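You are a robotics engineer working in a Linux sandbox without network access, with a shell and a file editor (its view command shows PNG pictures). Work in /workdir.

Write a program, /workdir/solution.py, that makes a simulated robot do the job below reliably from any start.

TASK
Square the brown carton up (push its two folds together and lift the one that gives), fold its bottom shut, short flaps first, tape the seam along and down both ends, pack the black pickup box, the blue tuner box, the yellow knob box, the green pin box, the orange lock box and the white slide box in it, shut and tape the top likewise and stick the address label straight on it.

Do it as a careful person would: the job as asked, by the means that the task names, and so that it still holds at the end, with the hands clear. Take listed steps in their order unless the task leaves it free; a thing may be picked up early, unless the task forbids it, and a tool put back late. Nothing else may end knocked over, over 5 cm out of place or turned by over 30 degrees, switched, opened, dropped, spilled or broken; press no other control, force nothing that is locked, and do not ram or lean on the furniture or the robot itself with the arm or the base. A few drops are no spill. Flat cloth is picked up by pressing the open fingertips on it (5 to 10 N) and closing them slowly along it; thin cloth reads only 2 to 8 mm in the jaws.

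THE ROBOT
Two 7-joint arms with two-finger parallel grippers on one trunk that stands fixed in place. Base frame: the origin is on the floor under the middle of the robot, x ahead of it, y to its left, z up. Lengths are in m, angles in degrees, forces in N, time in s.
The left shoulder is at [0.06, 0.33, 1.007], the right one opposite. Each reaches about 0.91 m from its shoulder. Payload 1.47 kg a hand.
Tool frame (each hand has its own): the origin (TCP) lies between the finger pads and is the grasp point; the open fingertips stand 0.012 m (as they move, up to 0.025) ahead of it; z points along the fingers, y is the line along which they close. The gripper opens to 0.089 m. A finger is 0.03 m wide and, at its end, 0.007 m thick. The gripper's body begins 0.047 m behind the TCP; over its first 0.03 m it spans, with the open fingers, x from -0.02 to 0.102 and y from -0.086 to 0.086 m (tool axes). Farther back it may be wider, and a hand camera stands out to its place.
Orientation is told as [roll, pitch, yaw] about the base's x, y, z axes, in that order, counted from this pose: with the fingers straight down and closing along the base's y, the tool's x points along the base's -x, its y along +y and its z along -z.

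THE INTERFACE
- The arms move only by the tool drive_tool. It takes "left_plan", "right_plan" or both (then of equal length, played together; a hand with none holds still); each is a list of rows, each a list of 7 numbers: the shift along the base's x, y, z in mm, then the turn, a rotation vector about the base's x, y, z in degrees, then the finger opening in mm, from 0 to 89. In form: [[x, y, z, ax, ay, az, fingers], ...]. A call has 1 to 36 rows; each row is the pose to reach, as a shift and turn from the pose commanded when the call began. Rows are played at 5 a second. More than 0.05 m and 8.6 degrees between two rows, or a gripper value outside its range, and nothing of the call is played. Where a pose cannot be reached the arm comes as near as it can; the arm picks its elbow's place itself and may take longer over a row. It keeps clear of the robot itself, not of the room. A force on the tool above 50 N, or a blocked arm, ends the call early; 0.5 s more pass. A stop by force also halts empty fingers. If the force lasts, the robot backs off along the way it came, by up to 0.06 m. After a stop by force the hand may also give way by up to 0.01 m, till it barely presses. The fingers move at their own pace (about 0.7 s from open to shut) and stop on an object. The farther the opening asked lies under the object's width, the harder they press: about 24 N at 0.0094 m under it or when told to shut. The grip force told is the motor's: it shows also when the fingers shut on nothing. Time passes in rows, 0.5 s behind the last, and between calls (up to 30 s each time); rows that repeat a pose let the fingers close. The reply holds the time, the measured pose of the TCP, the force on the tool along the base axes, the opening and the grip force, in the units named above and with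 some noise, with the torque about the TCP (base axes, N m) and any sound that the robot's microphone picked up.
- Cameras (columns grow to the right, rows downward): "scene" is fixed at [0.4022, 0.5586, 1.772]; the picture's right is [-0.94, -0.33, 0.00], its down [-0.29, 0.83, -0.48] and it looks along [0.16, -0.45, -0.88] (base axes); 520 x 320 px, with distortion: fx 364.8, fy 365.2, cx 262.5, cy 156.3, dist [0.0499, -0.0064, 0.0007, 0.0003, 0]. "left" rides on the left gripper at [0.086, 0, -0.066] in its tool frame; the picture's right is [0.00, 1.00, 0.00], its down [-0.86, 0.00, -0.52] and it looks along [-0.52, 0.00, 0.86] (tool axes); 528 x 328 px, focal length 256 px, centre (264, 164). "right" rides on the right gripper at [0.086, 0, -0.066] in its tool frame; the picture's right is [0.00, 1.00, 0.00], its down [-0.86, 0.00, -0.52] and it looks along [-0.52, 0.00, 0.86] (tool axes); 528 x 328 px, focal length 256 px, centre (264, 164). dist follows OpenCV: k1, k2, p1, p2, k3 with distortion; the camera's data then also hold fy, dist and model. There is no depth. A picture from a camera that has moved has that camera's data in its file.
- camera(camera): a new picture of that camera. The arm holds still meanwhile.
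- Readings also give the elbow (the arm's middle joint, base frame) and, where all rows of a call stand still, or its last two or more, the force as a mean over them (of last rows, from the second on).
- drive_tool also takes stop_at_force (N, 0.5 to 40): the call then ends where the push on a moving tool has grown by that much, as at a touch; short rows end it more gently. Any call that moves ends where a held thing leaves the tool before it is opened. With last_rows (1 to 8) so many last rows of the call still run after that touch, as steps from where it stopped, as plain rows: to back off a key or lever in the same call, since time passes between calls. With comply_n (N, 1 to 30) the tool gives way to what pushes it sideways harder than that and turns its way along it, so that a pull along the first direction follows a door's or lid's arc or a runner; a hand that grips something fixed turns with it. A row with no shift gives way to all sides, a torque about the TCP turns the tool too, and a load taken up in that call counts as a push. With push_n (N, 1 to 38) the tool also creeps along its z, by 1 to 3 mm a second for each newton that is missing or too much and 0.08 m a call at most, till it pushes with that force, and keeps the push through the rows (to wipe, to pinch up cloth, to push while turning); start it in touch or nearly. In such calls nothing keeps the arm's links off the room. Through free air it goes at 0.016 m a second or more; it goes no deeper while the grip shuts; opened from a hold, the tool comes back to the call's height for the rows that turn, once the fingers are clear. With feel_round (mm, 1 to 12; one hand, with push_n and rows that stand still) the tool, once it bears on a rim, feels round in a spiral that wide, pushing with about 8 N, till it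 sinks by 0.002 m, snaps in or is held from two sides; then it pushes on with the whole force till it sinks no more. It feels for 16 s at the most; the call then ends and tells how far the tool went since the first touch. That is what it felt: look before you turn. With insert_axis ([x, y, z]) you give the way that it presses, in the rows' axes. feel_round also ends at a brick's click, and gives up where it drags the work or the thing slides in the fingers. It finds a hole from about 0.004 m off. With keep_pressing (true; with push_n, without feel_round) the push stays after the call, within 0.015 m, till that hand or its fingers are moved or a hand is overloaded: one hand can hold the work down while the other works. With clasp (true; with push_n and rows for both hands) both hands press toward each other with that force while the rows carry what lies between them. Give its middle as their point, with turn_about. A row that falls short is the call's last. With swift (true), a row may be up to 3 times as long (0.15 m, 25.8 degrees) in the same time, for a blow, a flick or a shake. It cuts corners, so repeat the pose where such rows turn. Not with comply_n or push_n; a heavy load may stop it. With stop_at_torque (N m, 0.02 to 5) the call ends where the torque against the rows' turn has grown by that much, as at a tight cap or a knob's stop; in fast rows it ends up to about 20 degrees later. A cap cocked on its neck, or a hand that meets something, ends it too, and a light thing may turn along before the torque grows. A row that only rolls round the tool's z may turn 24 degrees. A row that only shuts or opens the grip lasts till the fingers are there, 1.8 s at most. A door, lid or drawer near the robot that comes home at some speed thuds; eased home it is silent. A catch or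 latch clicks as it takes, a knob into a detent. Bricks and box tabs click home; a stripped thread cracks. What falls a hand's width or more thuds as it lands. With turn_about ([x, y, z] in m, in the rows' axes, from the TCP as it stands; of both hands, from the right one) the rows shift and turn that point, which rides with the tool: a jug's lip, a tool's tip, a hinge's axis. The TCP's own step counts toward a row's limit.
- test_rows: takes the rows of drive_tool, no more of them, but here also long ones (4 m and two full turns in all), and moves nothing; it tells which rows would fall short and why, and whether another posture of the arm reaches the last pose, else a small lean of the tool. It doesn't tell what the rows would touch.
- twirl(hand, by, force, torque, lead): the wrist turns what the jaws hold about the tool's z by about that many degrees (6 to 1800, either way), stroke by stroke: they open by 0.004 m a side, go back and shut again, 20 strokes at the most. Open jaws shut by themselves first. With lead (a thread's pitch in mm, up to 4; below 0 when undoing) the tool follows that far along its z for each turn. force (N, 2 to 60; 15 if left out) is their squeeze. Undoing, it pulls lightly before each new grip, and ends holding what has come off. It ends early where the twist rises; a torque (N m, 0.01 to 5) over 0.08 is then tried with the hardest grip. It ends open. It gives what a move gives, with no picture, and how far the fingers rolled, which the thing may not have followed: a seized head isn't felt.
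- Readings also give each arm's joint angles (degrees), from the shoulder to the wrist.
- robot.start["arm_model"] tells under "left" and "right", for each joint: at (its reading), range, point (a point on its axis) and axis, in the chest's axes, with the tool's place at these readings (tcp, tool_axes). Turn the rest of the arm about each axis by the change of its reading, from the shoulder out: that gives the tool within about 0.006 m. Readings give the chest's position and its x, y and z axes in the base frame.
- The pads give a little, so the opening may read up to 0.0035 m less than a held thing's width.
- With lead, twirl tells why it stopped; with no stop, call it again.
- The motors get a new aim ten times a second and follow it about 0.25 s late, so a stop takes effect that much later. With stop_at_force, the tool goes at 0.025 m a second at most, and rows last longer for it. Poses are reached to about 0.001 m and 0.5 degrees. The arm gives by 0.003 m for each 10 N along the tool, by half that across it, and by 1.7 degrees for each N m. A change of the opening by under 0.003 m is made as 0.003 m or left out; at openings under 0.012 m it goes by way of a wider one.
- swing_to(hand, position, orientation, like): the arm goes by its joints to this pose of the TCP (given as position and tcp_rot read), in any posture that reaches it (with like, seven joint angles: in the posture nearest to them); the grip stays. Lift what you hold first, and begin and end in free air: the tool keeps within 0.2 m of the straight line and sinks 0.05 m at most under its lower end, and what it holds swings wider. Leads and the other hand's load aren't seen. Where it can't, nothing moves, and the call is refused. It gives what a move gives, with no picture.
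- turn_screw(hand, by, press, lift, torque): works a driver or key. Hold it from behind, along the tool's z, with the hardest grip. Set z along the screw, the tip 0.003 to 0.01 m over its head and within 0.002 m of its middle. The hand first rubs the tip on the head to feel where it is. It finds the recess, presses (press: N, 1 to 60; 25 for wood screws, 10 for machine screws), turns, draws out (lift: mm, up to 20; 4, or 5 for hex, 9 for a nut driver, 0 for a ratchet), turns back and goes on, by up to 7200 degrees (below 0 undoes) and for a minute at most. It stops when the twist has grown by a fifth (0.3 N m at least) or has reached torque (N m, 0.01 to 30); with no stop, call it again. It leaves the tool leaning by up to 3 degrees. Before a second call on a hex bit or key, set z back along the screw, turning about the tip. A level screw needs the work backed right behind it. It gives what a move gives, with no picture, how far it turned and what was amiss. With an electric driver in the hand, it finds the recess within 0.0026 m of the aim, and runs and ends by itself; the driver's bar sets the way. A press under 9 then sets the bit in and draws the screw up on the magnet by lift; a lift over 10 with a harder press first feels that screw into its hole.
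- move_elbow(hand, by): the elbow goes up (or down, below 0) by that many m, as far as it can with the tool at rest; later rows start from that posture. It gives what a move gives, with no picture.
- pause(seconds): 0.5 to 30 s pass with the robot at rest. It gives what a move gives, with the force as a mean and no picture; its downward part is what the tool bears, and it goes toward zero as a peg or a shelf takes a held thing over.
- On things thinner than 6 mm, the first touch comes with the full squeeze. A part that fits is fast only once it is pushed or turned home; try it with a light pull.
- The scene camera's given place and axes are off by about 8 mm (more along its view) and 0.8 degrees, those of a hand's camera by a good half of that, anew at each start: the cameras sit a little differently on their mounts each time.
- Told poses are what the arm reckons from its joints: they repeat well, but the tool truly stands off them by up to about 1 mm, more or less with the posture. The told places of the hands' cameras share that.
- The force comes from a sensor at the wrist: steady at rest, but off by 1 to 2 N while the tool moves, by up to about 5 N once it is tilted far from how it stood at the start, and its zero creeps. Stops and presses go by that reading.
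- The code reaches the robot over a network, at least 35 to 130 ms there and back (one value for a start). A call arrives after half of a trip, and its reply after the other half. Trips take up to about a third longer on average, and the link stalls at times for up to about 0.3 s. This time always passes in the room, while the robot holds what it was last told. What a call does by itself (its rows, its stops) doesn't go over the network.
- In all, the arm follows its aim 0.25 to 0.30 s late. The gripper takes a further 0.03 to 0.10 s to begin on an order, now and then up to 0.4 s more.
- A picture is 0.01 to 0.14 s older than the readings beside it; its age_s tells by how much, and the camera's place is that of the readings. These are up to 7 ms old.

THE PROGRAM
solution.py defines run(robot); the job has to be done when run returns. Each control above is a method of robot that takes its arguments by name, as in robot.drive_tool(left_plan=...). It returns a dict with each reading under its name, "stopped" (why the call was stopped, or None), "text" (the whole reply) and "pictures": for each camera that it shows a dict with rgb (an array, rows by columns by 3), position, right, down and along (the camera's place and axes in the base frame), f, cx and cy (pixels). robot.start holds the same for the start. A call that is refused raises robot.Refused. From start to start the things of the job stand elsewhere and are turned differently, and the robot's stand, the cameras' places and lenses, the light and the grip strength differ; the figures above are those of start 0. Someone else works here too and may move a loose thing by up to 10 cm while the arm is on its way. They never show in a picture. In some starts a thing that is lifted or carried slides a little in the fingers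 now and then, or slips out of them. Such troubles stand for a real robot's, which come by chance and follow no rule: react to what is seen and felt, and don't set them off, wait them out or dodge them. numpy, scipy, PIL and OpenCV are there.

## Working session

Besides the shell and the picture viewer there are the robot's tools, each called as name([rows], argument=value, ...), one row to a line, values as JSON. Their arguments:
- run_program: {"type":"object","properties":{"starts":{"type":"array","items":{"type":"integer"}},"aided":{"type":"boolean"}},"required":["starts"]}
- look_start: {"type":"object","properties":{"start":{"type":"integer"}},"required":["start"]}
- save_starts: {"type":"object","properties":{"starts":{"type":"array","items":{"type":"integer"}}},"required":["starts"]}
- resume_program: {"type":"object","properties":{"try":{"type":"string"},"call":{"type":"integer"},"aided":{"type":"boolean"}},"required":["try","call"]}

Start 0 reads:
clock: 0.0
left_position: [0.3451, 0.1831, 1.1855]
left_tcp_rot: [0.0, 0.0, -0.1]
left_ft_force: [0.0, 0.0, 0.0]
left_torque: [0.0, 0.0, 0.0]
left_grip_width: 0.0887
left_grip_force: 0.1
left_joint angles: [50.6, -26.7, -15.4, 104.8, -7.0, 101.0, -144.7]
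left_elbow: [0.016, 0.4061, 1.2911]
right_position: [0.3779, -0.1034, 1.0947]
right_tcp_rot: [0.0, 0.0, 0.0]
right_ft_force: [0.0, 0.0, 0.0]
right_torque: [0.0, 0.0, 0.0]
right_grip_width: 0.0887
right_grip_force: 0.0
right_joint angles: [49.6, -17.3, -11.8, 113.2, -3.5, 83.7, -141.2]
right_elbow: [0.044, -0.3659, 1.3019]
chest position: [0.0002, -0.0001, 1.007]
chest axes: [[1.0, 0.0, 0.0], [0.0, 1.0, 0.0], [0.0, 0.0, 1.0]]
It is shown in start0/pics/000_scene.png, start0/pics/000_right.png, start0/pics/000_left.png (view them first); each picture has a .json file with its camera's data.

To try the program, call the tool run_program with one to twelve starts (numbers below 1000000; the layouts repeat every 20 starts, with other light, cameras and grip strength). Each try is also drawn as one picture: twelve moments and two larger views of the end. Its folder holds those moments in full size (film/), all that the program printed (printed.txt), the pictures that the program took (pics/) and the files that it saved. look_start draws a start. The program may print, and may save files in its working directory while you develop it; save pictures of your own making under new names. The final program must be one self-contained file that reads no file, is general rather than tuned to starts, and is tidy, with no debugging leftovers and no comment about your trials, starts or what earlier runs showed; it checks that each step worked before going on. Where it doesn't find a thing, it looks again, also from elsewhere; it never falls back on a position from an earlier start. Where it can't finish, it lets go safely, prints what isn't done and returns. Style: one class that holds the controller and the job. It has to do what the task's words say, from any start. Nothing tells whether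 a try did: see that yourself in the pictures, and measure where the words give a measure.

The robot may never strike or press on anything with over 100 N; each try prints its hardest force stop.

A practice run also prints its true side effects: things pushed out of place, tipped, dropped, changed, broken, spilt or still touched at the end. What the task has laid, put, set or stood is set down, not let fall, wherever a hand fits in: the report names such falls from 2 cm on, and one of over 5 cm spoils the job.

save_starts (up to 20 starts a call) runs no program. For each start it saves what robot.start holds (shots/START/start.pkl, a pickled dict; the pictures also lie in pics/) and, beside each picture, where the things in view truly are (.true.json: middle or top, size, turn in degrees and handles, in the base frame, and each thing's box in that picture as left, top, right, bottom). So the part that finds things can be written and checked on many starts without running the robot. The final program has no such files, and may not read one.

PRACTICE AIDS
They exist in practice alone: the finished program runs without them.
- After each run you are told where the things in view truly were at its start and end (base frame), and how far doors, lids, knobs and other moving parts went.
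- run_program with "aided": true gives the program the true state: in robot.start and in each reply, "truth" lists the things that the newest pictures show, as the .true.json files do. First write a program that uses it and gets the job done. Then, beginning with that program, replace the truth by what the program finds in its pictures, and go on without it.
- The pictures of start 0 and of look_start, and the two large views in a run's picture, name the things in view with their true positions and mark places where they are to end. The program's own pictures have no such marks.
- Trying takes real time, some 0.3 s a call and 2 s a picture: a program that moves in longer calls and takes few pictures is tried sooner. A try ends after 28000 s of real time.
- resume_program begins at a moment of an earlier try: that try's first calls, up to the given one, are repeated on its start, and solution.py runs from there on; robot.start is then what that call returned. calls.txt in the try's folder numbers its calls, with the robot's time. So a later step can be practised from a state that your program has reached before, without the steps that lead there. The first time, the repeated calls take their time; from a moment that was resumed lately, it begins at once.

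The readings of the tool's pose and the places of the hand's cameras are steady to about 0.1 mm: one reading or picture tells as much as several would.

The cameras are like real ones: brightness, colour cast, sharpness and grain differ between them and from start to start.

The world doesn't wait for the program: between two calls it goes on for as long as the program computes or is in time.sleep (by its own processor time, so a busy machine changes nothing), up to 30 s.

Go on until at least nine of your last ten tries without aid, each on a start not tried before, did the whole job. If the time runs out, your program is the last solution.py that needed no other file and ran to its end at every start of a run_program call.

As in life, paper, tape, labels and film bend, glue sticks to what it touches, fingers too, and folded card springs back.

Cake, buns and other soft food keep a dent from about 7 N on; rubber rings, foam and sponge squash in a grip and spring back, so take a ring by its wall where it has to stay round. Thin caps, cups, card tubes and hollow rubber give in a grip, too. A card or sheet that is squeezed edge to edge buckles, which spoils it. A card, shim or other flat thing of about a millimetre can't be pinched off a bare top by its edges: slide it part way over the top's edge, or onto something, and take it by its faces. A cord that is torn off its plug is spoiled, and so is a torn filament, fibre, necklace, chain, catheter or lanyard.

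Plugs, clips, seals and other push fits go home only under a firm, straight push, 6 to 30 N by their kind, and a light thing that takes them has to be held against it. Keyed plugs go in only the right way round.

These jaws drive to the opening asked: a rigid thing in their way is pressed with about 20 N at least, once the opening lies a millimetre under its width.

```bash
cd /workdir; ls -laR . | head -50; nproc; free -g; python3 -c "import numpy, scipy, cv2, PIL; print(numpy.__version__, scipy.__version__, cv2.__version__, PIL.__version__)"; cat start0/pics/*.json
```

```text
.:
total 16
drwxr-xr-x  4 agent agent 4096 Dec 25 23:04 .
drwxr-xr-x 22 root  root  4096 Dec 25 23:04 ..
drwxr-xr-x  2 agent agent 4096 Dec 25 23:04 pics
drwxr-xr-x  3 agent agent 4096 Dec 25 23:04 start0

./pics:
total 8
drwxr-xr-x 2 agent agent 4096 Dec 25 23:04 .
drwxr-xr-x 4 agent agent 4096 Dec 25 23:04 ..

./start0:
total 12
drwxr-xr-x 3 agent agent 4096 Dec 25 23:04 .
drwxr-xr-x 4 agent agent 4096 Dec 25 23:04 ..
drwxr-xr-x 2 agent agent 4096 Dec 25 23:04 pics

./start0/pics:
total 788
drwxr-xr-x 2 agent agent   4096 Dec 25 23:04 .
drwxr-xr-x 3 agent agent   4096 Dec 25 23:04 ..
-rw-r--r-- 1 agent agent    196 Jan  1  1970 000_left.json
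-rw-r--r-- 1 agent agent 243014 Jan  1  1970 000_left.png
-rw-r--r-- 1 agent agent    194 Jan  1  1970 000_right.json
-rw-r--r-- 1 agent agent 233166 Jan  1  1970 000_right.png
-rw-r--r-- 1 agent agent    275 Jan  1  1970 000_scene.json
-rw-r--r-- 1 agent agent 304940 Jan  1  1970 000_scene.png
2
               total        used        free      shared  buff/cache   available
Mem:               3           0           3           0           0           3
Swap:              0           0           0
2.3.5 1.16.1 4.12.0 12.3.0
{"position": [0.2581, 0.184, 1.2511], "right": [0.0024, 1.0, -0.0003], "down": [0.8565, -0.0018, 0.5163], "along": [0.5162, -0.0015, -0.8565], "f": 255.9, "cx": 264.0, "cy": 164.0, "age_s": 0.048}{"position": [0.2918, -0.1032, 1.1619], "right": [0.0005, 1.0, -0.0003], "down": [0.856, -0.0002, 0.517], "along": [0.517, -0.0005, -0.856], "f": 255.9, "cx": 264.0, "cy": 164.0, "age_s": 0.053}{"position": [0.4022, 0.5586, 1.772], "right": [-0.9433, -0.3321, 0.0], "down": [-0.2909, 0.8264, -0.482], "along": [0.1601, -0.4547, -0.8761], "f": 364.8, "cx": 262.5, "cy": 156.3, "fy": 365.2, "dist": [0.0499, -0.0064, 0.0007, 0.0003, 0], "model": "radial", "age_s": 0.061}
```

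View /workdir/start0/pics/000_scene.png

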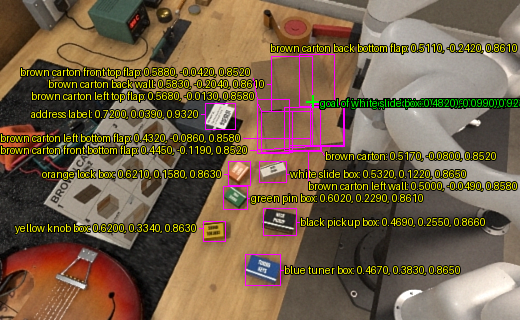

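View /workdir/start0/pics/000_right.png

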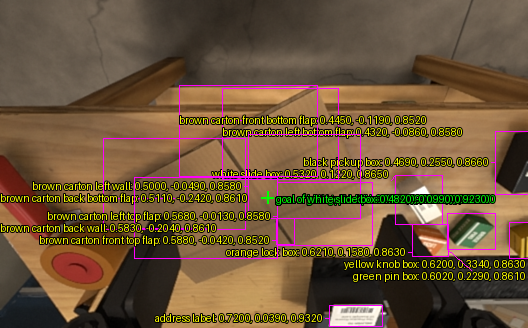

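View /workdir/start0/pics/000_left.png

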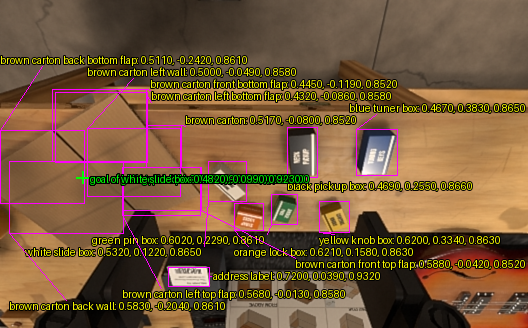

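save_starts(starts=[0,1,2,3,4,5,6,7,8,9,10,11,12,13,14,15,16,17,18,19])

```text
shots/0: start.pkl, pics/000_scene.true.json, pics/000_right.true.json, pics/000_left.true.json
shots/1: start.pkl, pics/000_scene.true.json, pics/000_right.true.json, pics/000_left.true.json
shots/2: start.pkl, pics/000_scene.true.json, pics/000_right.true.json, pics/000_left.true.json
shots/3: start.pkl, pics/000_scene.true.json, pics/000_right.true.json, pics/000_left.true.json
shots/4: start.pkl, pics/000_scene.true.json, pics/000_right.true.json, pics/000_left.true.json
shots/5: start.pkl, pics/000_scene.true.json, pics/000_right.true.json, pics/000_left.true.json
shots/6: start.pkl, pics/000_scene.true.json, pics/000_right.true.json, pics/000_left.true.json
shots/7: start.pkl, pics/000_scene.true.json, pics/000_right.true.json, pics/000_left.true.json
shots/8: start.pkl, pics/000_scene.true.json, pics/000_right.true.json, pics/000_left.true.json
shots/9: start.pkl, pics/000_scene.true.json, pics/000_right.true.json, pics/000_left.true.json
shots/10: start.pkl, pics/000_scene.true.json, pics/000_right.true.json, pics/000_left.true.json
shots/11: start.pkl, pics/000_scene.true.json, pics/000_right.true.json, pics/000_left.true.json
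shots/12: start.pkl, pics/000_scene.true.json, pics/000_right.true.json, pics/000_left.true.json
shots/13: start.pkl, pics/000_scene.true.json, pics/000_right.true.json, pics/000_left.true.json
shots/14: start.pkl, pics/000_scene.true.json, pics/000_right.true.json, pics/000_left.true.json
shots/15: start.pkl, pics/000_scene.true.json, pics/000_right.true.json, pics/000_left.true.json
shots/16: start.pkl, pics/000_scene.true.json, pics/000_right.true.json, pics/000_left.true.json
shots/17: start.pkl, pics/000_scene.true.json, pics/000_right.true.json, pics/000_left.true.json
shots/18: start.pkl, pics/000_scene.true.json, pics/000_right.true.json, pics/000_left.true.json
shots/19: start.pkl, pics/000_scene.true.json, pics/000_right.true.json, pics/000_left.true.json
```

```bash
cd /workdir; ls -R shots/0; cat shots/0/pics/000_scene.true.json; echo; python3 -c "
import pickle
s=pickle.load(open('shots/0/start.pkl','rb'))
for k,v in s.items():
    if k=='pictures':
        for c,p in v.items():
            print(c,{a:(b if a!='rgb' else b.shape) for a,b in p.items()})
    else: print(k,':',v)
"
```

```text
shots/0:
pics
start.pkl

shots/0/pics:
000_left.json
000_left.png
000_left.true.json
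000_right.json
000_right.png
000_right.true.json
000_scene.json
000_scene.png
000_scene.true.json
{"time_s": 0.0, "things": [{"name": "brown carton", "centre": [0.517, -0.08, 0.852], "size": [0.21, 0.091, 0.004], "yaw": -62.0, "tilt": 0, "foot_top_z": [0.85, 0.853], "box": [289, 145, 321, 151]}, {"name": "black pickup box", "centre": [0.469, 0.255, 0.866], "size": [0.08, 0.045, 0.032], "yaw": -174.0, "tilt": 0, "foot_top_z": [0.85, 0.882], "box": [263, 208, 296, 235]}, {"name": "brown carton inside", "top": [0.482, -0.099, 0.923], "size": [0.198, 0.128], "yaw": -62.0}, {"name": "blue tuner box", "centre": [0.467, 0.383, 0.865], "size": [0.075, 0.045, 0.03], "yaw": -179.0, "tilt": 0, "foot_top_z": [0.85, 0.88], "box": [245, 254, 280, 285]}, {"name": "yellow knob box", "centre": [0.62, 0.334, 0.863], "size": [0.052, 0.042, 0.026], "yaw": 26.0, "tilt": 0, "foot_top_z": [0.85, 0.876], "box": [203, 221, 225, 241]}, {"name": "green pin box", "centre": [0.602, 0.229, 0.861], "size": [0.052, 0.036, 0.022], "yaw": -17.0, "tilt": 0, "foot_top_z": [0.85, 0.872], "box": [223, 186, 247, 209]}, {"name": "orange lock box", "centre": [0.621, 0.158, 0.863], "size": [0.05, 0.04, 0.026], "yaw": -105.0, "tilt": 0, "foot_top_z": [0.85, 0.876], "box": [228, 161, 250, 185]}, {"name": "white slide box", "centre": [0.532, 0.122, 0.865], "size": [0.068, 0.03, 0.03], "yaw": 39.0, "tilt": 0, "foot_top_z": [0.85, 0.88], "box": [259, 161, 286, 182]}, {"name": "address label", "centre": [0.72, 0.039, 0.932], "size": [0.076, 0.06, 0.0], "yaw": -90.0, "tilt": 0, "foot_top_z": [0.931, 0.932], "box": [205, 103, 235, 129]}, {"name": "brown carton left bottom flap", "centre": [0.432, -0.086, 0.858], "handles": [[0.418, -0.118, 0.859]], "moves": "turns", "axis": [0.47, -0.88, 0.03], "pivot": [0.463, -0.069,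 0.858], "now": 0.0, "shut_open": [90.0, 0.0], "box": [310, 104, 343, 145]}, {"name": "brown carton front bottom flap", "centre": [0.445, -0.119, 0.852], "handles": [[0.405, -0.102, 0.852]], "moves": "turns", "axis": [-0.47, 0.88, 0.0], "pivot": [0.476, -0.102, 0.852], "now": 0.0, "shut_open": [90.0, 0.0], "box": [312, 103, 344, 146]}, {"name": "brown carton left wall", "centre": [0.5, -0.049, 0.858], "moves": "turns", "axis": [-0.88, -0.47, 0.0], "pivot": [0.533, -0.111, 0.859], "now": 2.0, "shut_open": [90.0, 0.0], "box": [284, 107, 320, 150]}, {"name": "brown carton back bottom flap", "centre": [0.511, -0.242, 0.861], "handles": [[0.503, -0.285, 0.861]], "moves": "turns", "axis": [0.47, -0.88, 0.0], "pivot": [0.542, -0.225, 0.861], "now": 0.0, "shut_open": [90.0, 0.0], "box": [299, 54, 334, 106]}, {"name": "brown carton left top flap", "centre": [0.568, -0.013, 0.858], "handles": [[0.592, 0.0, 0.858]], "moves": "turns", "axis": [-0.47, 0.88, -0.03], "pivot": [0.537, -0.03, 0.858], "now": 0.0, "shut_open": [90.0, 0.0], "box": [261, 111, 292, 152]}, {"name": "brown carton back wall", "centre": [0.583, -0.204, 0.861], "moves": "turns", "axis": [-0.88, -0.47, 0.0], "pivot": [0.632, -0.296, 0.859], "now": 178.0, "shut_open": [90.0, 0.0], "box": [271, 56, 312, 111]}, {"name": "brown carton front top flap", "centre": [0.588, -0.042, 0.852], "handles": [[0.612, -0.029, 0.852]], "moves": "turns", "axis": [0.47, -0.88, 0.0], "pivot": [0.557, -0.059, 0.852], "now": 0.0, "shut_open": [90.0, 0.0], "box": [257, 99, 289, 153]}]}
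stopped : None
text : clock: 0.0
left_position: [0.3451, 0.1831, 1.1855]
left_tcp_rot: [0.0, 0.0, -0.1]
left_ft_force: [0.0, 0.0, 0.0]
left_torque: [0.0, 0.0, 0.0]
left_grip_width: 0.0887
left_grip_force: 0.1
left_joint angles: [50.6, -26.7, -15.4, 104.8, -7.0, 101.0, -144.7]
left_elbow: [0.016, 0.4061, 1.2911]
right_position: [0.3779, -0.1034, 1.0947]
right_tcp_rot: [0.0, 0.0, 0.0]
right_ft_force: [0.0, 0.0, 0.0]
right_torque: [0.0, 0.0, 0.0]
right_grip_width: 0.0887
right_grip_force: 0.0
right_joint angles: [49.6, -17.3, -11.8, 113.2, -3.5, 83.7, -141.2]
right_elbow: [0.044, -0.3659, 1.3019]
chest position: [0.0002, -0.0001, 1.007]
chest axes: [[1.0, 0.0, 0.0], [0.0, 1.0, 0.0], [0.0, 0.0, 1.0]]
clock : 0.0
left_position : [0.3451, 0.1831, 1.1855]
left_tcp_rot : [0.0, 0.0, -0.1]
left_ft_force : [0.0, 0.0, 0.0]
left_torque : [0.0, 0.0, 0.0]
left_grip_width : 0.0887
left_grip_force : 0.1
left_joint angles : [50.6, -26.7, -15.4, 104.8, -7.0, 101.0, -144.7]
left_elbow : [0.016, 0.4061, 1.2911]
right_position : [0.3779, -0.1034, 1.0947]
right_tcp_rot : [0.0, 0.0, 0.0]
right_ft_force : [0.0, 0.0, 0.0]
right_torque : [0.0, 0.0, 0.0]
right_grip_width : 0.0887
right_grip_force : 0.0
right_joint angles : [49.6, -17.3, -11.8, 113.2, -3.5, 83.7, -141.2]
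right_elbow : [0.044, -0.3659, 1.3019]
chest position : [0.0002, -0.0001, 1.007]
chest axes : [[1.0, 0.0, 0.0], [0.0, 1.0, 0.0], [0.0, 0.0, 1.0]]
scene {'position': array([0.4022, 0.5586, 1.772 ]), 'right': array([-0.9433, -0.3321,  0.    ]), 'down': array([-0.2909,  0.8264, -0.482 ]), 'along': array([ 0.1601, -0.4547, -0.8761]), 'f': 364.8, 'cx': 262.5, 'cy': 156.3, 'fy': 365.2, 'dist': array([ 0.0499, -0.0064,  0.0007,  0.0003,  0.    ]), 'model': 'radial', 'age_s': 0.061, 'rgb': (320, 520, 3)}
right {'position': array([ 0.2918, -0.1032,  1.1619]), 'right': array([ 5.e-04,  1.e+00, -3.e-04]), 'down': array([ 8.56e-01, -2.00e-04,  5.17e-01]), 'along': array([ 5.17e-01, -5.00e-04, -8.56e-01]), 'f': 255.9, 'cx': 264.0, 'cy': 164.0, 'age_s': 0.053, 'rgb': (328, 528, 3)}
left {'position': array([0.2581, 0.184 , 1.2511]), 'right': array([ 2.4e-03,  1.0e+00, -3.0e-04]), 'down': array([ 0.8565, -0.0018,  0.5163]), 'along': array([ 0.5162, -0.0015, -0.8565]), 'f': 255.9, 'cx': 264.0, 'cy': 164.0, 'age_s': 0.048, 'rgb': (328, 528, 3)}
arm_model : {'left': {'at': [50.57, -26.71, -15.42, 104.78, -6.98, 101.04, -144.73], 'range': [[-175.0, 175.0], [-116.0, 118.0], [-175.0, 175.0], [-3.0, 181.0], [-175.0, 175.0], [-95.0, 178.0], [-175.0, 175.0]], 'point': [[0.06, 0.33, 0.0], [0.06, 0.33, 0.0], [-0.0236, 0.4317, 0.2617], [0.0159, 0.4057, 0.2845], [0.2834, 0.2272, 0.4254], [0.2834, 0.2272, 0.4254], [0.3453, 0.1832, 0.3284]], 'axis': [[0.0, 0.0, -1.0], [0.7724, 0.6352, 0.0], [0.2855, -0.3471, -0.8933], [0.5937, 0.7958, -0.1195], [-0.8003, 0.5683, -0.1911], [0.579, 0.8153, -0.0003], [0.0005, -0.0001, 1.0]], 'slides': [False, False, False, False, False, False, False], 'tcp': [0.3453, 0.1832, 0.1786], 'tool_axes': [[-1.0, 0.0019, 0.0005], [0.0019, 1.0, 0.0001], [-0.0005, 0.0001, -1.0]]},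 'right': {'at': [49.65, -17.27, -11.77, 113.22, -3.49, 83.7, -141.22], 'range': [[-175.0, 175.0], [-116.0, 118.0], [-175.0, 175.0], [-3.0, 181.0], [-175.0, 175.0], [-95.0, 178.0], [-175.0, 175.0]], 'point': [[0.06, -0.33, 0.0], [0.06, -0.33, 0.0], [0.0037, -0.3963, 0.2798], [0.0436, -0.3658, 0.295], [0.3186, -0.151, 0.3345], [0.3186, -0.151, 0.3345], [0.3779, -0.1034, 0.2375]], 'axis': [[0.0, 0.0, 1.0], [-0.7621, 0.6475, 0.0], [-0.1922, -0.2263, 0.9549], [-0.6199, 0.7823, 0.0606], [0.7749, 0.6225, -0.1093], [-0.6263, 0.7796, 0.0], [0.0003, 0.0003, -1.0]], 'slides': [False, False, False, False, False, False, False], 'tcp': [0.3779, -0.1033, 0.0877], 'tool_axes': [[-1.0, 0.0001, -0.0003], [0.0001, 1.0, 0.0003], [0.0003, 0.0003, -1.0]]}}
```

```bash
cd /workdir; mkdir -p v; cat > mont.py <<'EOF'
import sys,cv2,numpy as np,pickle
def mont(ims,cols,scale=1):
    h=max(i.shape[0] for i in ims); w=max(i.shape[1] for i in ims)
    rows=(len(ims)+cols-1)//cols
    M=np.zeros((rows*h,cols*w,3),np.uint8)
    for k,i in enumerate(ims):
        M[k//cols*h:k//cols*h+i.shape[0],k%cols*w:k%cols*w+i.shape[1]]=i
    if scale!=1: M=cv2.resize(M,None,fx=scale,fy=scale,interpolation=cv2.INTER_CUBIC if scale>1 else cv2.INTER_AREA)
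    return M
if __name__=='__main__':
    out,cols,scale=sys.argv[1],int(sys.argv[2]),float(sys.argv[3])
    ims=[]
    for f in sys.argv[4:]:
        i=cv2.imread(f); cv2.putText(i,'/'.join(f.split('/')[-3:]).replace('pics/',''),(4,14),0,0.45,(0,255,255),1); ims.append(i)
    cv2.imwrite(out,mont(ims,cols,scale))
EOF
python3 mont.py v/a.png 1 3 shots/0/pics/000_scene.png; python3 mont.py v/b.png 3 1 $(for i in 0 1 2 3 4 5 6 7 8 9 10 11; do echo shots/$i/pics/000_scene.png; done);  python3 mont.py v/c.png 3 1 $(for i in 12 13 14 15 16 17 18 19; do echo shots/$i/pics/000_scene.png; done)
```

```text
(no output)
```

View /workdir/v/a.png

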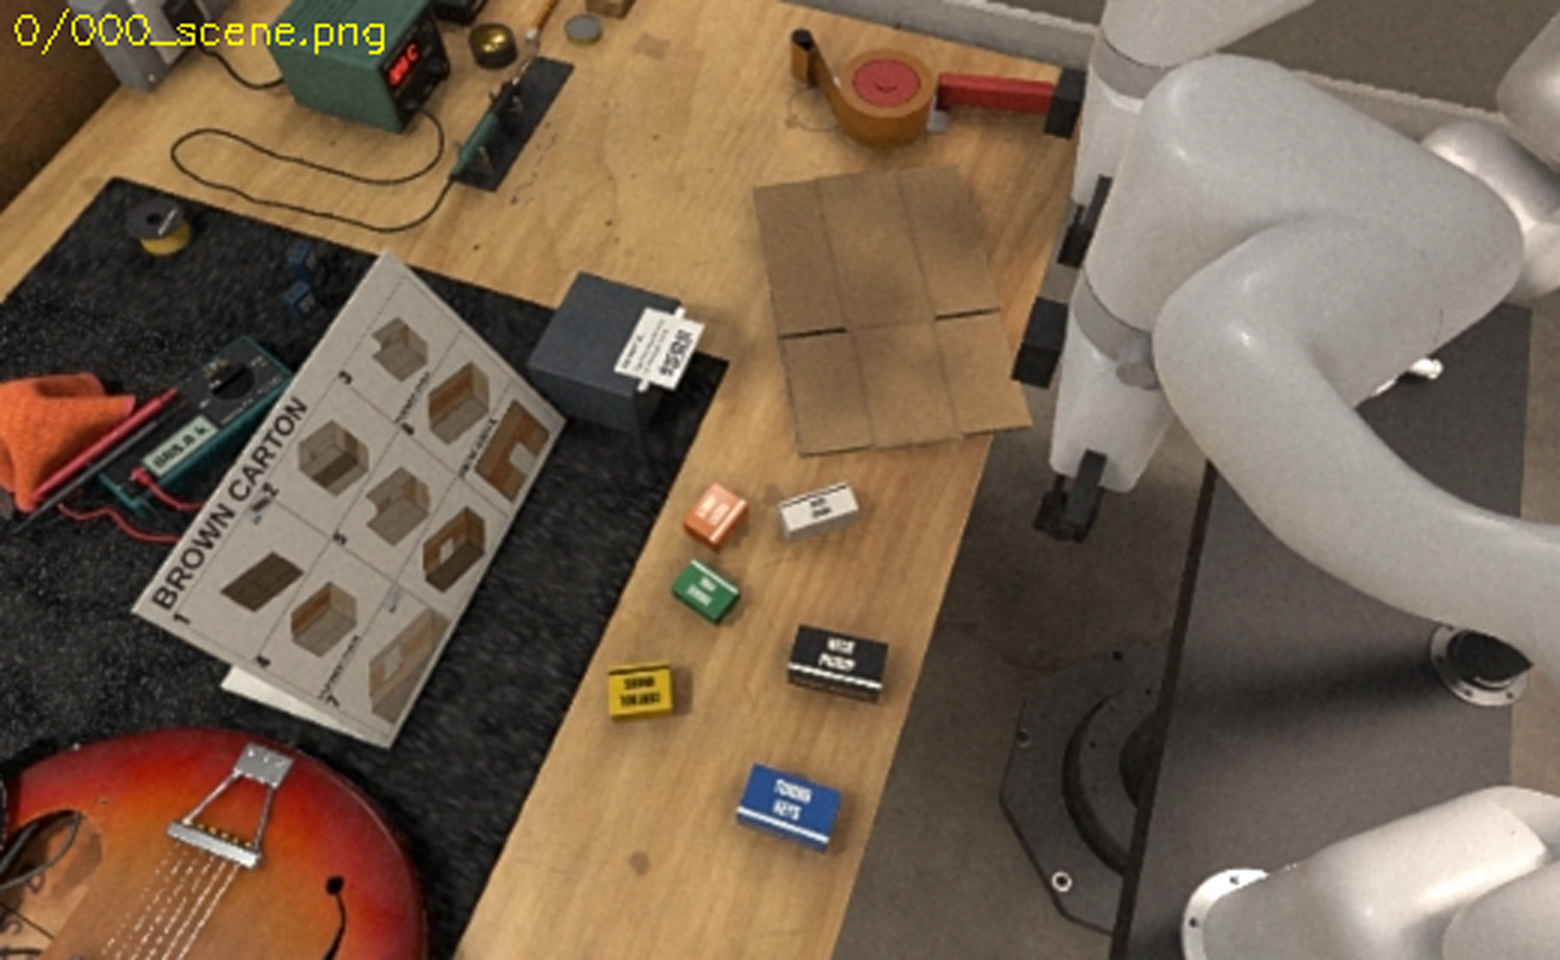

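View /workdir/v/b.png

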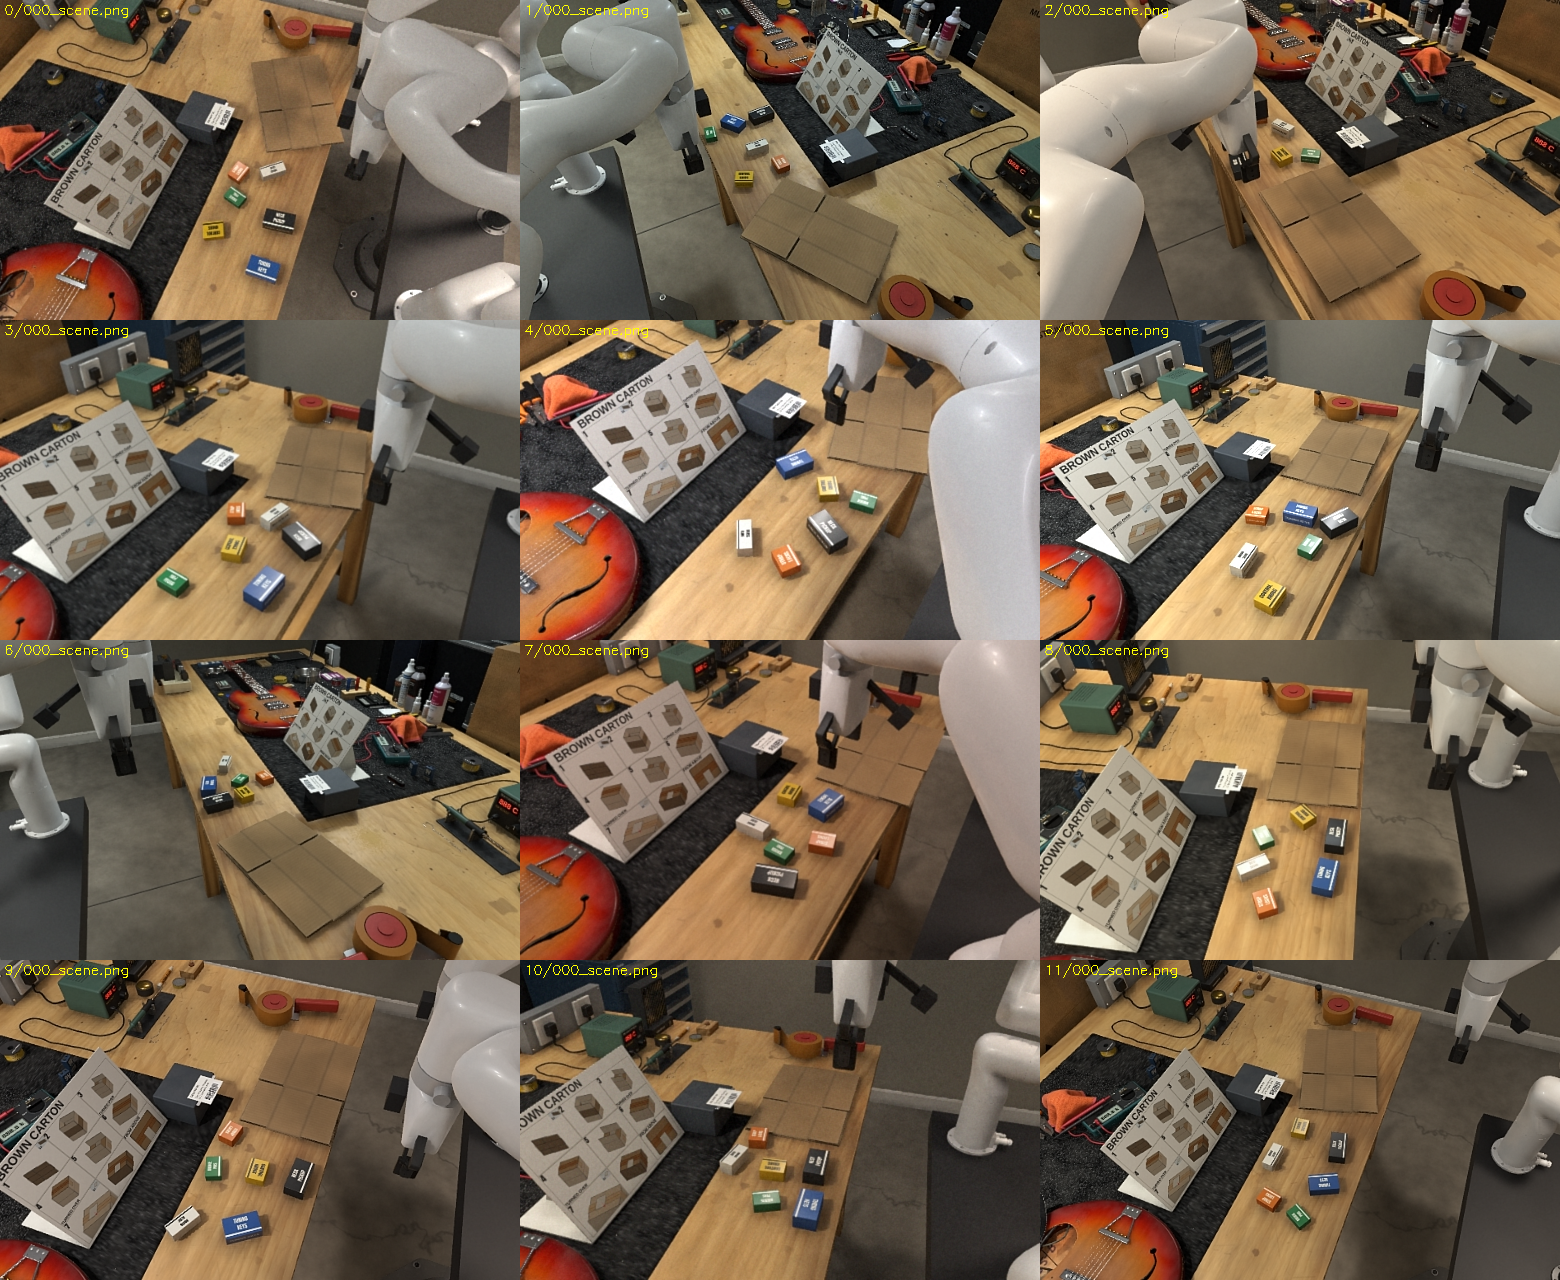

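View /workdir/v/c.png

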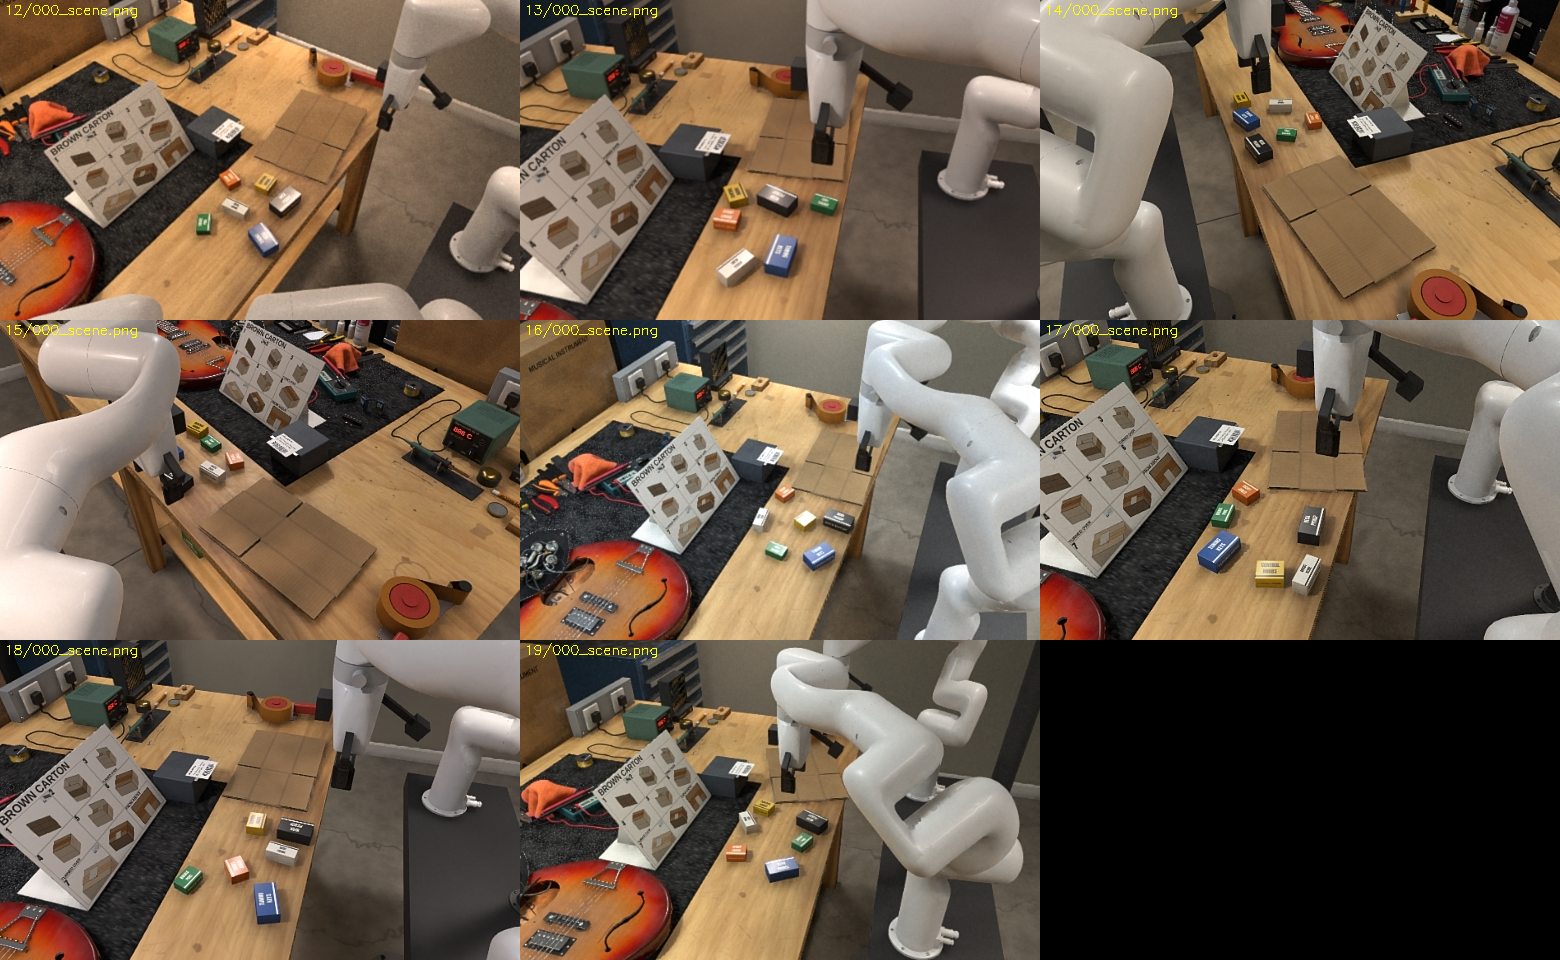

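```bash
cd /workdir; cat > tr.py <<'EOF'
import json,glob,pickle
names=set()
for i in range(20):
    T={}
    for f in glob.glob(f'shots/{i}/pics/*.true.json'):
        for t in json.load(open(f))['things']:
            T[t['name']]=t
    names|=set(T)
    s=pickle.load(open(f'shots/{i}/start.pkl','rb'))
    def g(n):
        t=T.get(n)
        return None if t is None else (t.get('centre',t.get('top')),t.get('yaw'),t.get('size'))
    print(i,'carton',g('brown carton'),'in',g('brown carton inside'),'label',g('address label'),[ (n,g(n)) for n in T if 'tape' in n], s['chest position'])
print(names)
EOF
python3 tr.py; python3 - <<'EOF'
import json,glob
for i in (1,6):
    T={}
    for f in glob.glob(f'/workdir/shots/{i}/pics/*.true.json'):
        for t in json.load(open(f))['things']:
            T[t['name']]=t
    for t in T.values():
        t.pop('box',None); print(t)
    print()
EOF
```

```text
0 carton ([0.517, -0.08, 0.852], -62.0, [0.21, 0.091, 0.004]) in ([0.482, -0.099, 0.923], -62.0, [0.198, 0.128]) label ([0.72, 0.039, 0.932], -90.0, [0.076, 0.06, 0.0]) [] [0.0002, -0.0001, 1.007]
1 carton ([0.585, -0.18, 0.852], -55.0, [0.21, 0.091, 0.004]) in ([0.553, -0.203, 0.923], -55.0, [0.198, 0.128]) label ([0.77, -0.061, 0.932], -90.0, [0.076, 0.06, 0.0]) [] [-0.0001, -0.0001, 1.007]
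2 carton ([0.555, -0.11, 0.852], -90.0, [0.21, 0.091, 0.004]) in ([0.515, -0.11, 0.923], -90.0, [0.198, 0.128]) label ([0.72, -0.011, 0.932], -90.0, [0.076, 0.06, 0.0]) [] [0.0002, -0.0, 1.0071]
3 carton ([0.573, -0.103, 0.852], -73.0, [0.21, 0.091, 0.004]) in ([0.535, -0.115, 0.923], -73.0, [0.198, 0.128]) label ([0.77, 0.039, 0.932], -90.0, [0.076, 0.06, 0.0]) [] [0.0, 0.0001, 1.007]
4 carton ([0.415, -0.218, 0.852], -70.0, [0.21, 0.091, 0.004]) in ([0.378, -0.232, 0.923], -70.0, [0.198, 0.128]) label ([0.62, -0.111, 0.932], -90.0, [0.076, 0.06, 0.0]) [] [0.0, 0.0001, 1.0068]
5 carton ([0.655, -0.18, 0.852], -87.0, [0.21, 0.091, 0.004]) in ([0.616, -0.182, 0.923], -87.0, [0.198, 0.128]) label ([0.82, -0.061, 0.932], -90.0, [0.076, 0.06, 0.0]) [] [0.0001, 0.0002, 1.0069]
6 carton ([0.654, -0.138, 0.852], -74.0, [0.21, 0.091, 0.004]) in ([0.616, -0.148, 0.923], -74.0, [0.198, 0.128]) label ([0.82, -0.011, 0.932], -90.0, [0.076, 0.06, 0.0]) [] [0.0001, 0.0002, 1.0071]
7 carton ([0.395, -0.191, 0.852], -87.0, [0.21, 0.091, 0.004]) in ([0.356, -0.193, 0.923], -87.0, [0.198, 0.128]) label ([0.62, -0.061, 0.932], -90.0, [0.076, 0.06, 0.0]) [] [0.0, -0.0, 1.0069]
8 carton ([0.576, -0.131, 0.852], -90.0, [0.21, 0.091, 0.004]) in ([0.537, -0.131, 0.923], -90.0, [0.198, 0.128]) label ([0.77, -0.011, 0.932], -90.0, [0.076, 0.06, 0.0]) [] [-0.0002, -0.0, 1.007]
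9 carton ([0.618, -0.158, 0.852], -90.0, [0.21, 0.091, 0.004]) in ([0.578, -0.158, 0.923], -90.0, [0.198, 0.128]) label ([0.82, -0.061, 0.932], -90.0, [0.076, 0.06, 0.0]) [] [0.0001, -0.0003, 1.0071]
10 carton ([0.505, -0.16, 0.852], -90.0, [0.21, 0.091, 0.004]) in ([0.465, -0.16, 0.923], -90.0, [0.198, 0.128]) label ([0.67, -0.061, 0.932], -90.0, [0.076, 0.06, 0.0]) [] [0.0, 0.0001, 1.0069]
11 carton ([0.609, -0.307, 0.852], -73.0, [0.21, 0.091, 0.004]) in ([0.571, -0.319, 0.923], -73.0, [0.198, 0.128]) label ([0.77, -0.161, 0.932], -90.0, [0.076, 0.06, 0.0]) [] [-0.0001, -0.0001, 1.007]
12 carton ([0.594, -0.297, 0.852], -81.0, [0.21, 0.091, 0.004]) in ([0.555, -0.303, 0.923], -81.0, [0.198, 0.128]) label ([0.77, -0.161, 0.932], -90.0, [0.076, 0.06, 0.0]) [] [-0.0001, 0.0, 1.007]
13 carton ([0.485, -0.227, 0.852], -86.0, [0.21, 0.091, 0.004]) in ([0.446, -0.23, 0.923], -86.0, [0.198, 0.128]) label ([0.67, -0.111, 0.932], -90.0, [0.076, 0.06, 0.0]) [] [-0.0001, -0.0, 1.007]
14 carton ([0.464, -0.237, 0.852], -79.0, [0.21, 0.091, 0.004]) in ([0.425, -0.244, 0.923], -79.0, [0.198, 0.128]) label ([0.62, -0.111, 0.932], -90.0, [0.076, 0.06, 0.0]) [] [-0.0, -0.0001, 1.0071]
15 carton ([0.551, -0.226, 0.852], -83.0, [0.21, 0.091, 0.004]) in ([0.512, -0.231, 0.923], -83.0, [0.198, 0.128]) label ([0.72, -0.111, 0.932], -90.0, [0.076, 0.06, 0.0]) [] [0.0, 0.0001, 1.0072]
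16 carton ([0.472, -0.083, 0.852], -88.0, [0.21, 0.091, 0.004]) in ([0.432, -0.085, 0.923], -88.0, [0.198, 0.128]) label ([0.67, -0.011, 0.932], -90.0, [0.076, 0.06, 0.0]) [] [-0.0, 0.0001, 1.007]
17 carton ([0.459, -0.167, 0.852], -75.0, [0.21, 0.091, 0.004]) in ([0.421, -0.177, 0.923], -75.0, [0.198, 0.128]) label ([0.67, -0.111, 0.932], -90.0, [0.076, 0.06, 0.0]) [] [-0.0001, 0.0003, 1.007]
18 carton ([0.555, -0.16, 0.852], -90.0, [0.21, 0.091, 0.004]) in ([0.515, -0.16, 0.923], -90.0, [0.198, 0.128]) label ([0.72, -0.061, 0.932], -90.0, [0.076, 0.06, 0.0]) [] [0.0002, -0.0001, 1.007]
19 carton ([0.432, -0.105, 0.852], -68.0, [0.21, 0.091, 0.004]) in ([0.395, -0.12, 0.923], -68.0, [0.198, 0.128]) label ([0.62, -0.011, 0.932], -90.0, [0.076, 0.06, 0.0]) [] [-0.0002, -0.0, 1.007]
{'blue tuner box', 'brown carton left bottom flap', 'brown carton back wall', 'brown carton left top flap', 'black pickup box', 'brown carton back bottom flap', 'orange lock box', 'green pin box', 'brown carton front top flap', 'brown carton right bottom flap', 'brown carton front bottom flap', 'yellow knob box', 'brown carton', 'white slide box', 'address label', 'brown carton right wall', 'brown carton left wall', 'brown carton inside'}
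{'name': 'brown carton', 'centre': [0.585, -0.18, 0.852], 'size': [0.21, 0.091, 0.004], 'yaw': -55.0, 'tilt': 0, 'foot_top_z': [0.85, 0.853]}
{'name': 'black pickup box', 'centre': [0.667, 0.249, 0.866], 'size': [0.08, 0.045, 0.032], 'yaw': -176.0, 'tilt': 0, 'foot_top_z': [0.85, 0.882]}
{'name': 'brown carton inside', 'top': [0.553, -0.203, 0.923], 'size': [0.198, 0.128], 'yaw': -55.0}
{'name': 'blue tuner box', 'centre': [0.564, 0.252, 0.865], 'size': [0.075, 0.045, 0.03], 'yaw': 126.0, 'tilt': 0, 'foot_top_z': [0.85, 0.88]}
{'name': 'yellow knob box', 'centre': [0.51, 0.008, 0.863], 'size': [0.052, 0.042, 0.026], 'yaw': -25.0, 'tilt': 0, 'foot_top_z': [0.85, 0.876]}
{'name': 'green pin box', 'centre': [0.479, 0.237, 0.861], 'size': [0.052, 0.036, 0.022], 'yaw': 81.0, 'tilt': 0, 'foot_top_z': [0.85, 0.872]}
{'name': 'orange lock box', 'centre': [0.631, 0.015, 0.863], 'size': [0.05, 0.04, 0.026], 'yaw': -90.0, 'tilt': 0, 'foot_top_z': [0.85, 0.876]}
{'name': 'white slide box', 'centre': [0.594, 0.112, 0.865], 'size': [0.068, 0.03, 0.03], 'yaw': 179.0, 'tilt': 0, 'foot_top_z': [0.85, 0.88]}
{'name': 'address label', 'centre': [0.77, -0.061, 0.932], 'size': [0.076, 0.06, 0.0], 'yaw': -90.0, 'tilt': 0, 'foot_top_z': [0.931, 0.932]}
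{'name': 'brown carton left bottom flap', 'centre': [0.502, -0.195, 0.858], 'handles': [[0.492, -0.229, 0.859]], 'moves': 'turns', 'axis': [0.57, -0.82, 0.03], 'pivot': [0.531, -0.175, 0.858], 'now': 0.0, 'shut_open': [90.0, 0.0]}
{'name': 'brown carton front bottom flap', 'centre': [0.518, -0.226, 0.852], 'handles': [[0.477, -0.214, 0.852]], 'moves': 'turns', 'axis': [-0.57, 0.82, 0.0], 'pivot': [0.548, -0.206, 0.852], 'now': 0.0, 'shut_open': [90.0, 0.0]}
{'name': 'brown carton left wall', 'centre': [0.565, -0.151, 0.858], 'moves': 'turns', 'axis': [-0.82, -0.57, 0.0], 'pivot': [0.605, -0.209, 0.859], 'now': 2.0, 'shut_open': [90.0, 0.0]}
{'name': 'brown carton left top flap', 'centre': [0.629, -0.107, 0.858], 'handles': [[0.652, -0.092, 0.858]], 'moves': 'turns', 'axis': [-0.57, 0.82, -0.03], 'pivot': [0.6, -0.128, 0.858], 'now': 0.0, 'shut_open': [90.0, 0.0]}
{'name': 'brown carton front top flap', 'centre': [0.652, -0.134, 0.852], 'handles': [[0.675, -0.119, 0.852]], 'moves': 'turns', 'axis': [0.57, -0.82, 0.0], 'pivot': [0.623, -0.154, 0.852], 'now': 0.0, 'shut_open': [90.0, 0.0]}
{'name': 'brown carton back bottom flap', 'centre': [0.598, -0.342, 0.861], 'handles': [[0.594, -0.385, 0.861]], 'moves': 'turns', 'axis': [0.57, -0.82, 0.0], 'pivot': [0.627, -0.321, 0.861], 'now': 0.0, 'shut_open': [90.0, 0.0]}

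{'name': 'brown carton', 'centre': [0.654, -0.138, 0.852], 'size': [0.21, 0.091, 0.004], 'yaw': -74.0, 'tilt': 0, 'foot_top_z': [0.85, 0.853]}
{'name': 'black pickup box', 'centre': [0.561, 0.086, 0.866], 'size': [0.08, 0.045, 0.032], 'yaw': -176.0, 'tilt': 0, 'foot_top_z': [0.85, 0.882]}
{'name': 'brown carton inside', 'top': [0.616, -0.148, 0.923], 'size': [0.198, 0.128], 'yaw': -74.0}
{'name': 'blue tuner box', 'centre': [0.557, 0.181, 0.865], 'size': [0.075, 0.045, 0.03], 'yaw': -108.0, 'tilt': 0, 'foot_top_z': [0.85, 0.88]}
{'name': 'yellow knob box', 'centre': [0.646, 0.101, 0.863], 'size': [0.052, 0.042, 0.026], 'yaw': -80.0, 'tilt': 0, 'foot_top_z': [0.85, 0.876]}
{'name': 'green pin box', 'centre': [0.658, 0.183, 0.861], 'size': [0.052, 0.036, 0.022], 'yaw': -140.0, 'tilt': 0, 'foot_top_z': [0.85, 0.872]}
{'name': 'orange lock box', 'centre': [0.737, 0.167, 0.863], 'size': [0.05, 0.04, 0.026], 'yaw': 102.0, 'tilt': 0, 'foot_top_z': [0.85, 0.876]}
{'name': 'white slide box', 'centre': [0.643, 0.296, 0.865], 'size': [0.068, 0.03, 0.03], 'yaw': 61.0, 'tilt': 0, 'foot_top_z': [0.85, 0.88]}
{'name': 'address label', 'centre': [0.82, -0.011, 0.932], 'size': [0.076, 0.06, 0.0], 'yaw': -90.0, 'tilt': 0, 'foot_top_z': [0.931, 0.932]}
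{'name': 'brown carton left bottom flap', 'centre': [0.57, -0.125, 0.858], 'handles': [[0.55, -0.154, 0.859]], 'moves': 'turns', 'axis': [0.27, -0.96, 0.03], 'pivot': [0.605, -0.115, 0.858], 'now': 0.0, 'shut_open': [90.0, 0.0]}
{'name': 'brown carton front bottom flap', 'centre': [0.576, -0.16, 0.852], 'handles': [[0.541, -0.135, 0.852]], 'moves': 'turns', 'axis': [-0.27, 0.96, 0.0], 'pivot': [0.611, -0.15, 0.852], 'now': 0.0, 'shut_open': [90.0, 0.0]}
{'name': 'brown carton back bottom flap', 'centre': [0.614, -0.294, 0.861], 'handles': [[0.598, -0.335, 0.861]], 'moves': 'turns', 'axis': [0.27, -0.96, 0.0], 'pivot': [0.649, -0.285, 0.861], 'now': 0.0, 'shut_open': [90.0, 0.0]}
```

look_start(start=6)

```text
clock: 0.0
left_position: [0.4191, 0.1963, 1.1264]
left_tcp_rot: [-0.1, 0.0, 0.0]
left_ft_force: [0.0, 0.0, 0.0]
left_torque: [0.0, 0.0, 0.0]
left_grip_width: 0.0889
left_grip_force: 0.1
left_joint angles: [87.2, -30.7, -47.8, 107.3, -22.3, 94.1, -138.0]
left_elbow: [0.093, 0.4508, 1.2771]
right_position: [0.3504, -0.1736, 1.1999]
right_tcp_rot: [0.0, 0.0, 0.0]
right_ft_force: [0.0, 0.0, 0.0]
right_torque: [0.0, 0.0, 0.0]
right_grip_width: 0.0889
right_grip_force: 0.0
right_joint angles: [70.6, -27.0, -27.5, 99.8, -12.5, 104.2, -137.5]
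right_elbow: [0.052, -0.425, 1.289]
chest position: [0.0001, 0.0002, 1.0071]
chest axes: [[1.0, -0.0002, 0.0], [0.0002, 1.0, 0.0], [0.0, 0.0, 1.0]]
pictures: runs/002_start6/pics/000_scene.png, runs/002_start6/pics/000_right.png, runs/002_start6/pics/000_left.png
```

```bash
cd /workdir; python3 mont.py v/a.png 2 1.5 shots/6/pics/000_scene.png shots/6/pics/000_right.png shots/6/pics/000_left.png shots/14/pics/000_scene.png shots/14/pics/000_right.png shots/14/pics/000_left.png; ls -R runs
```

```text
runs:
002_start6

runs/002_start6:
pics

runs/002_start6/pics:
000_left.json
000_left.png
000_right.json
000_right.png
000_scene.json
000_scene.png
```

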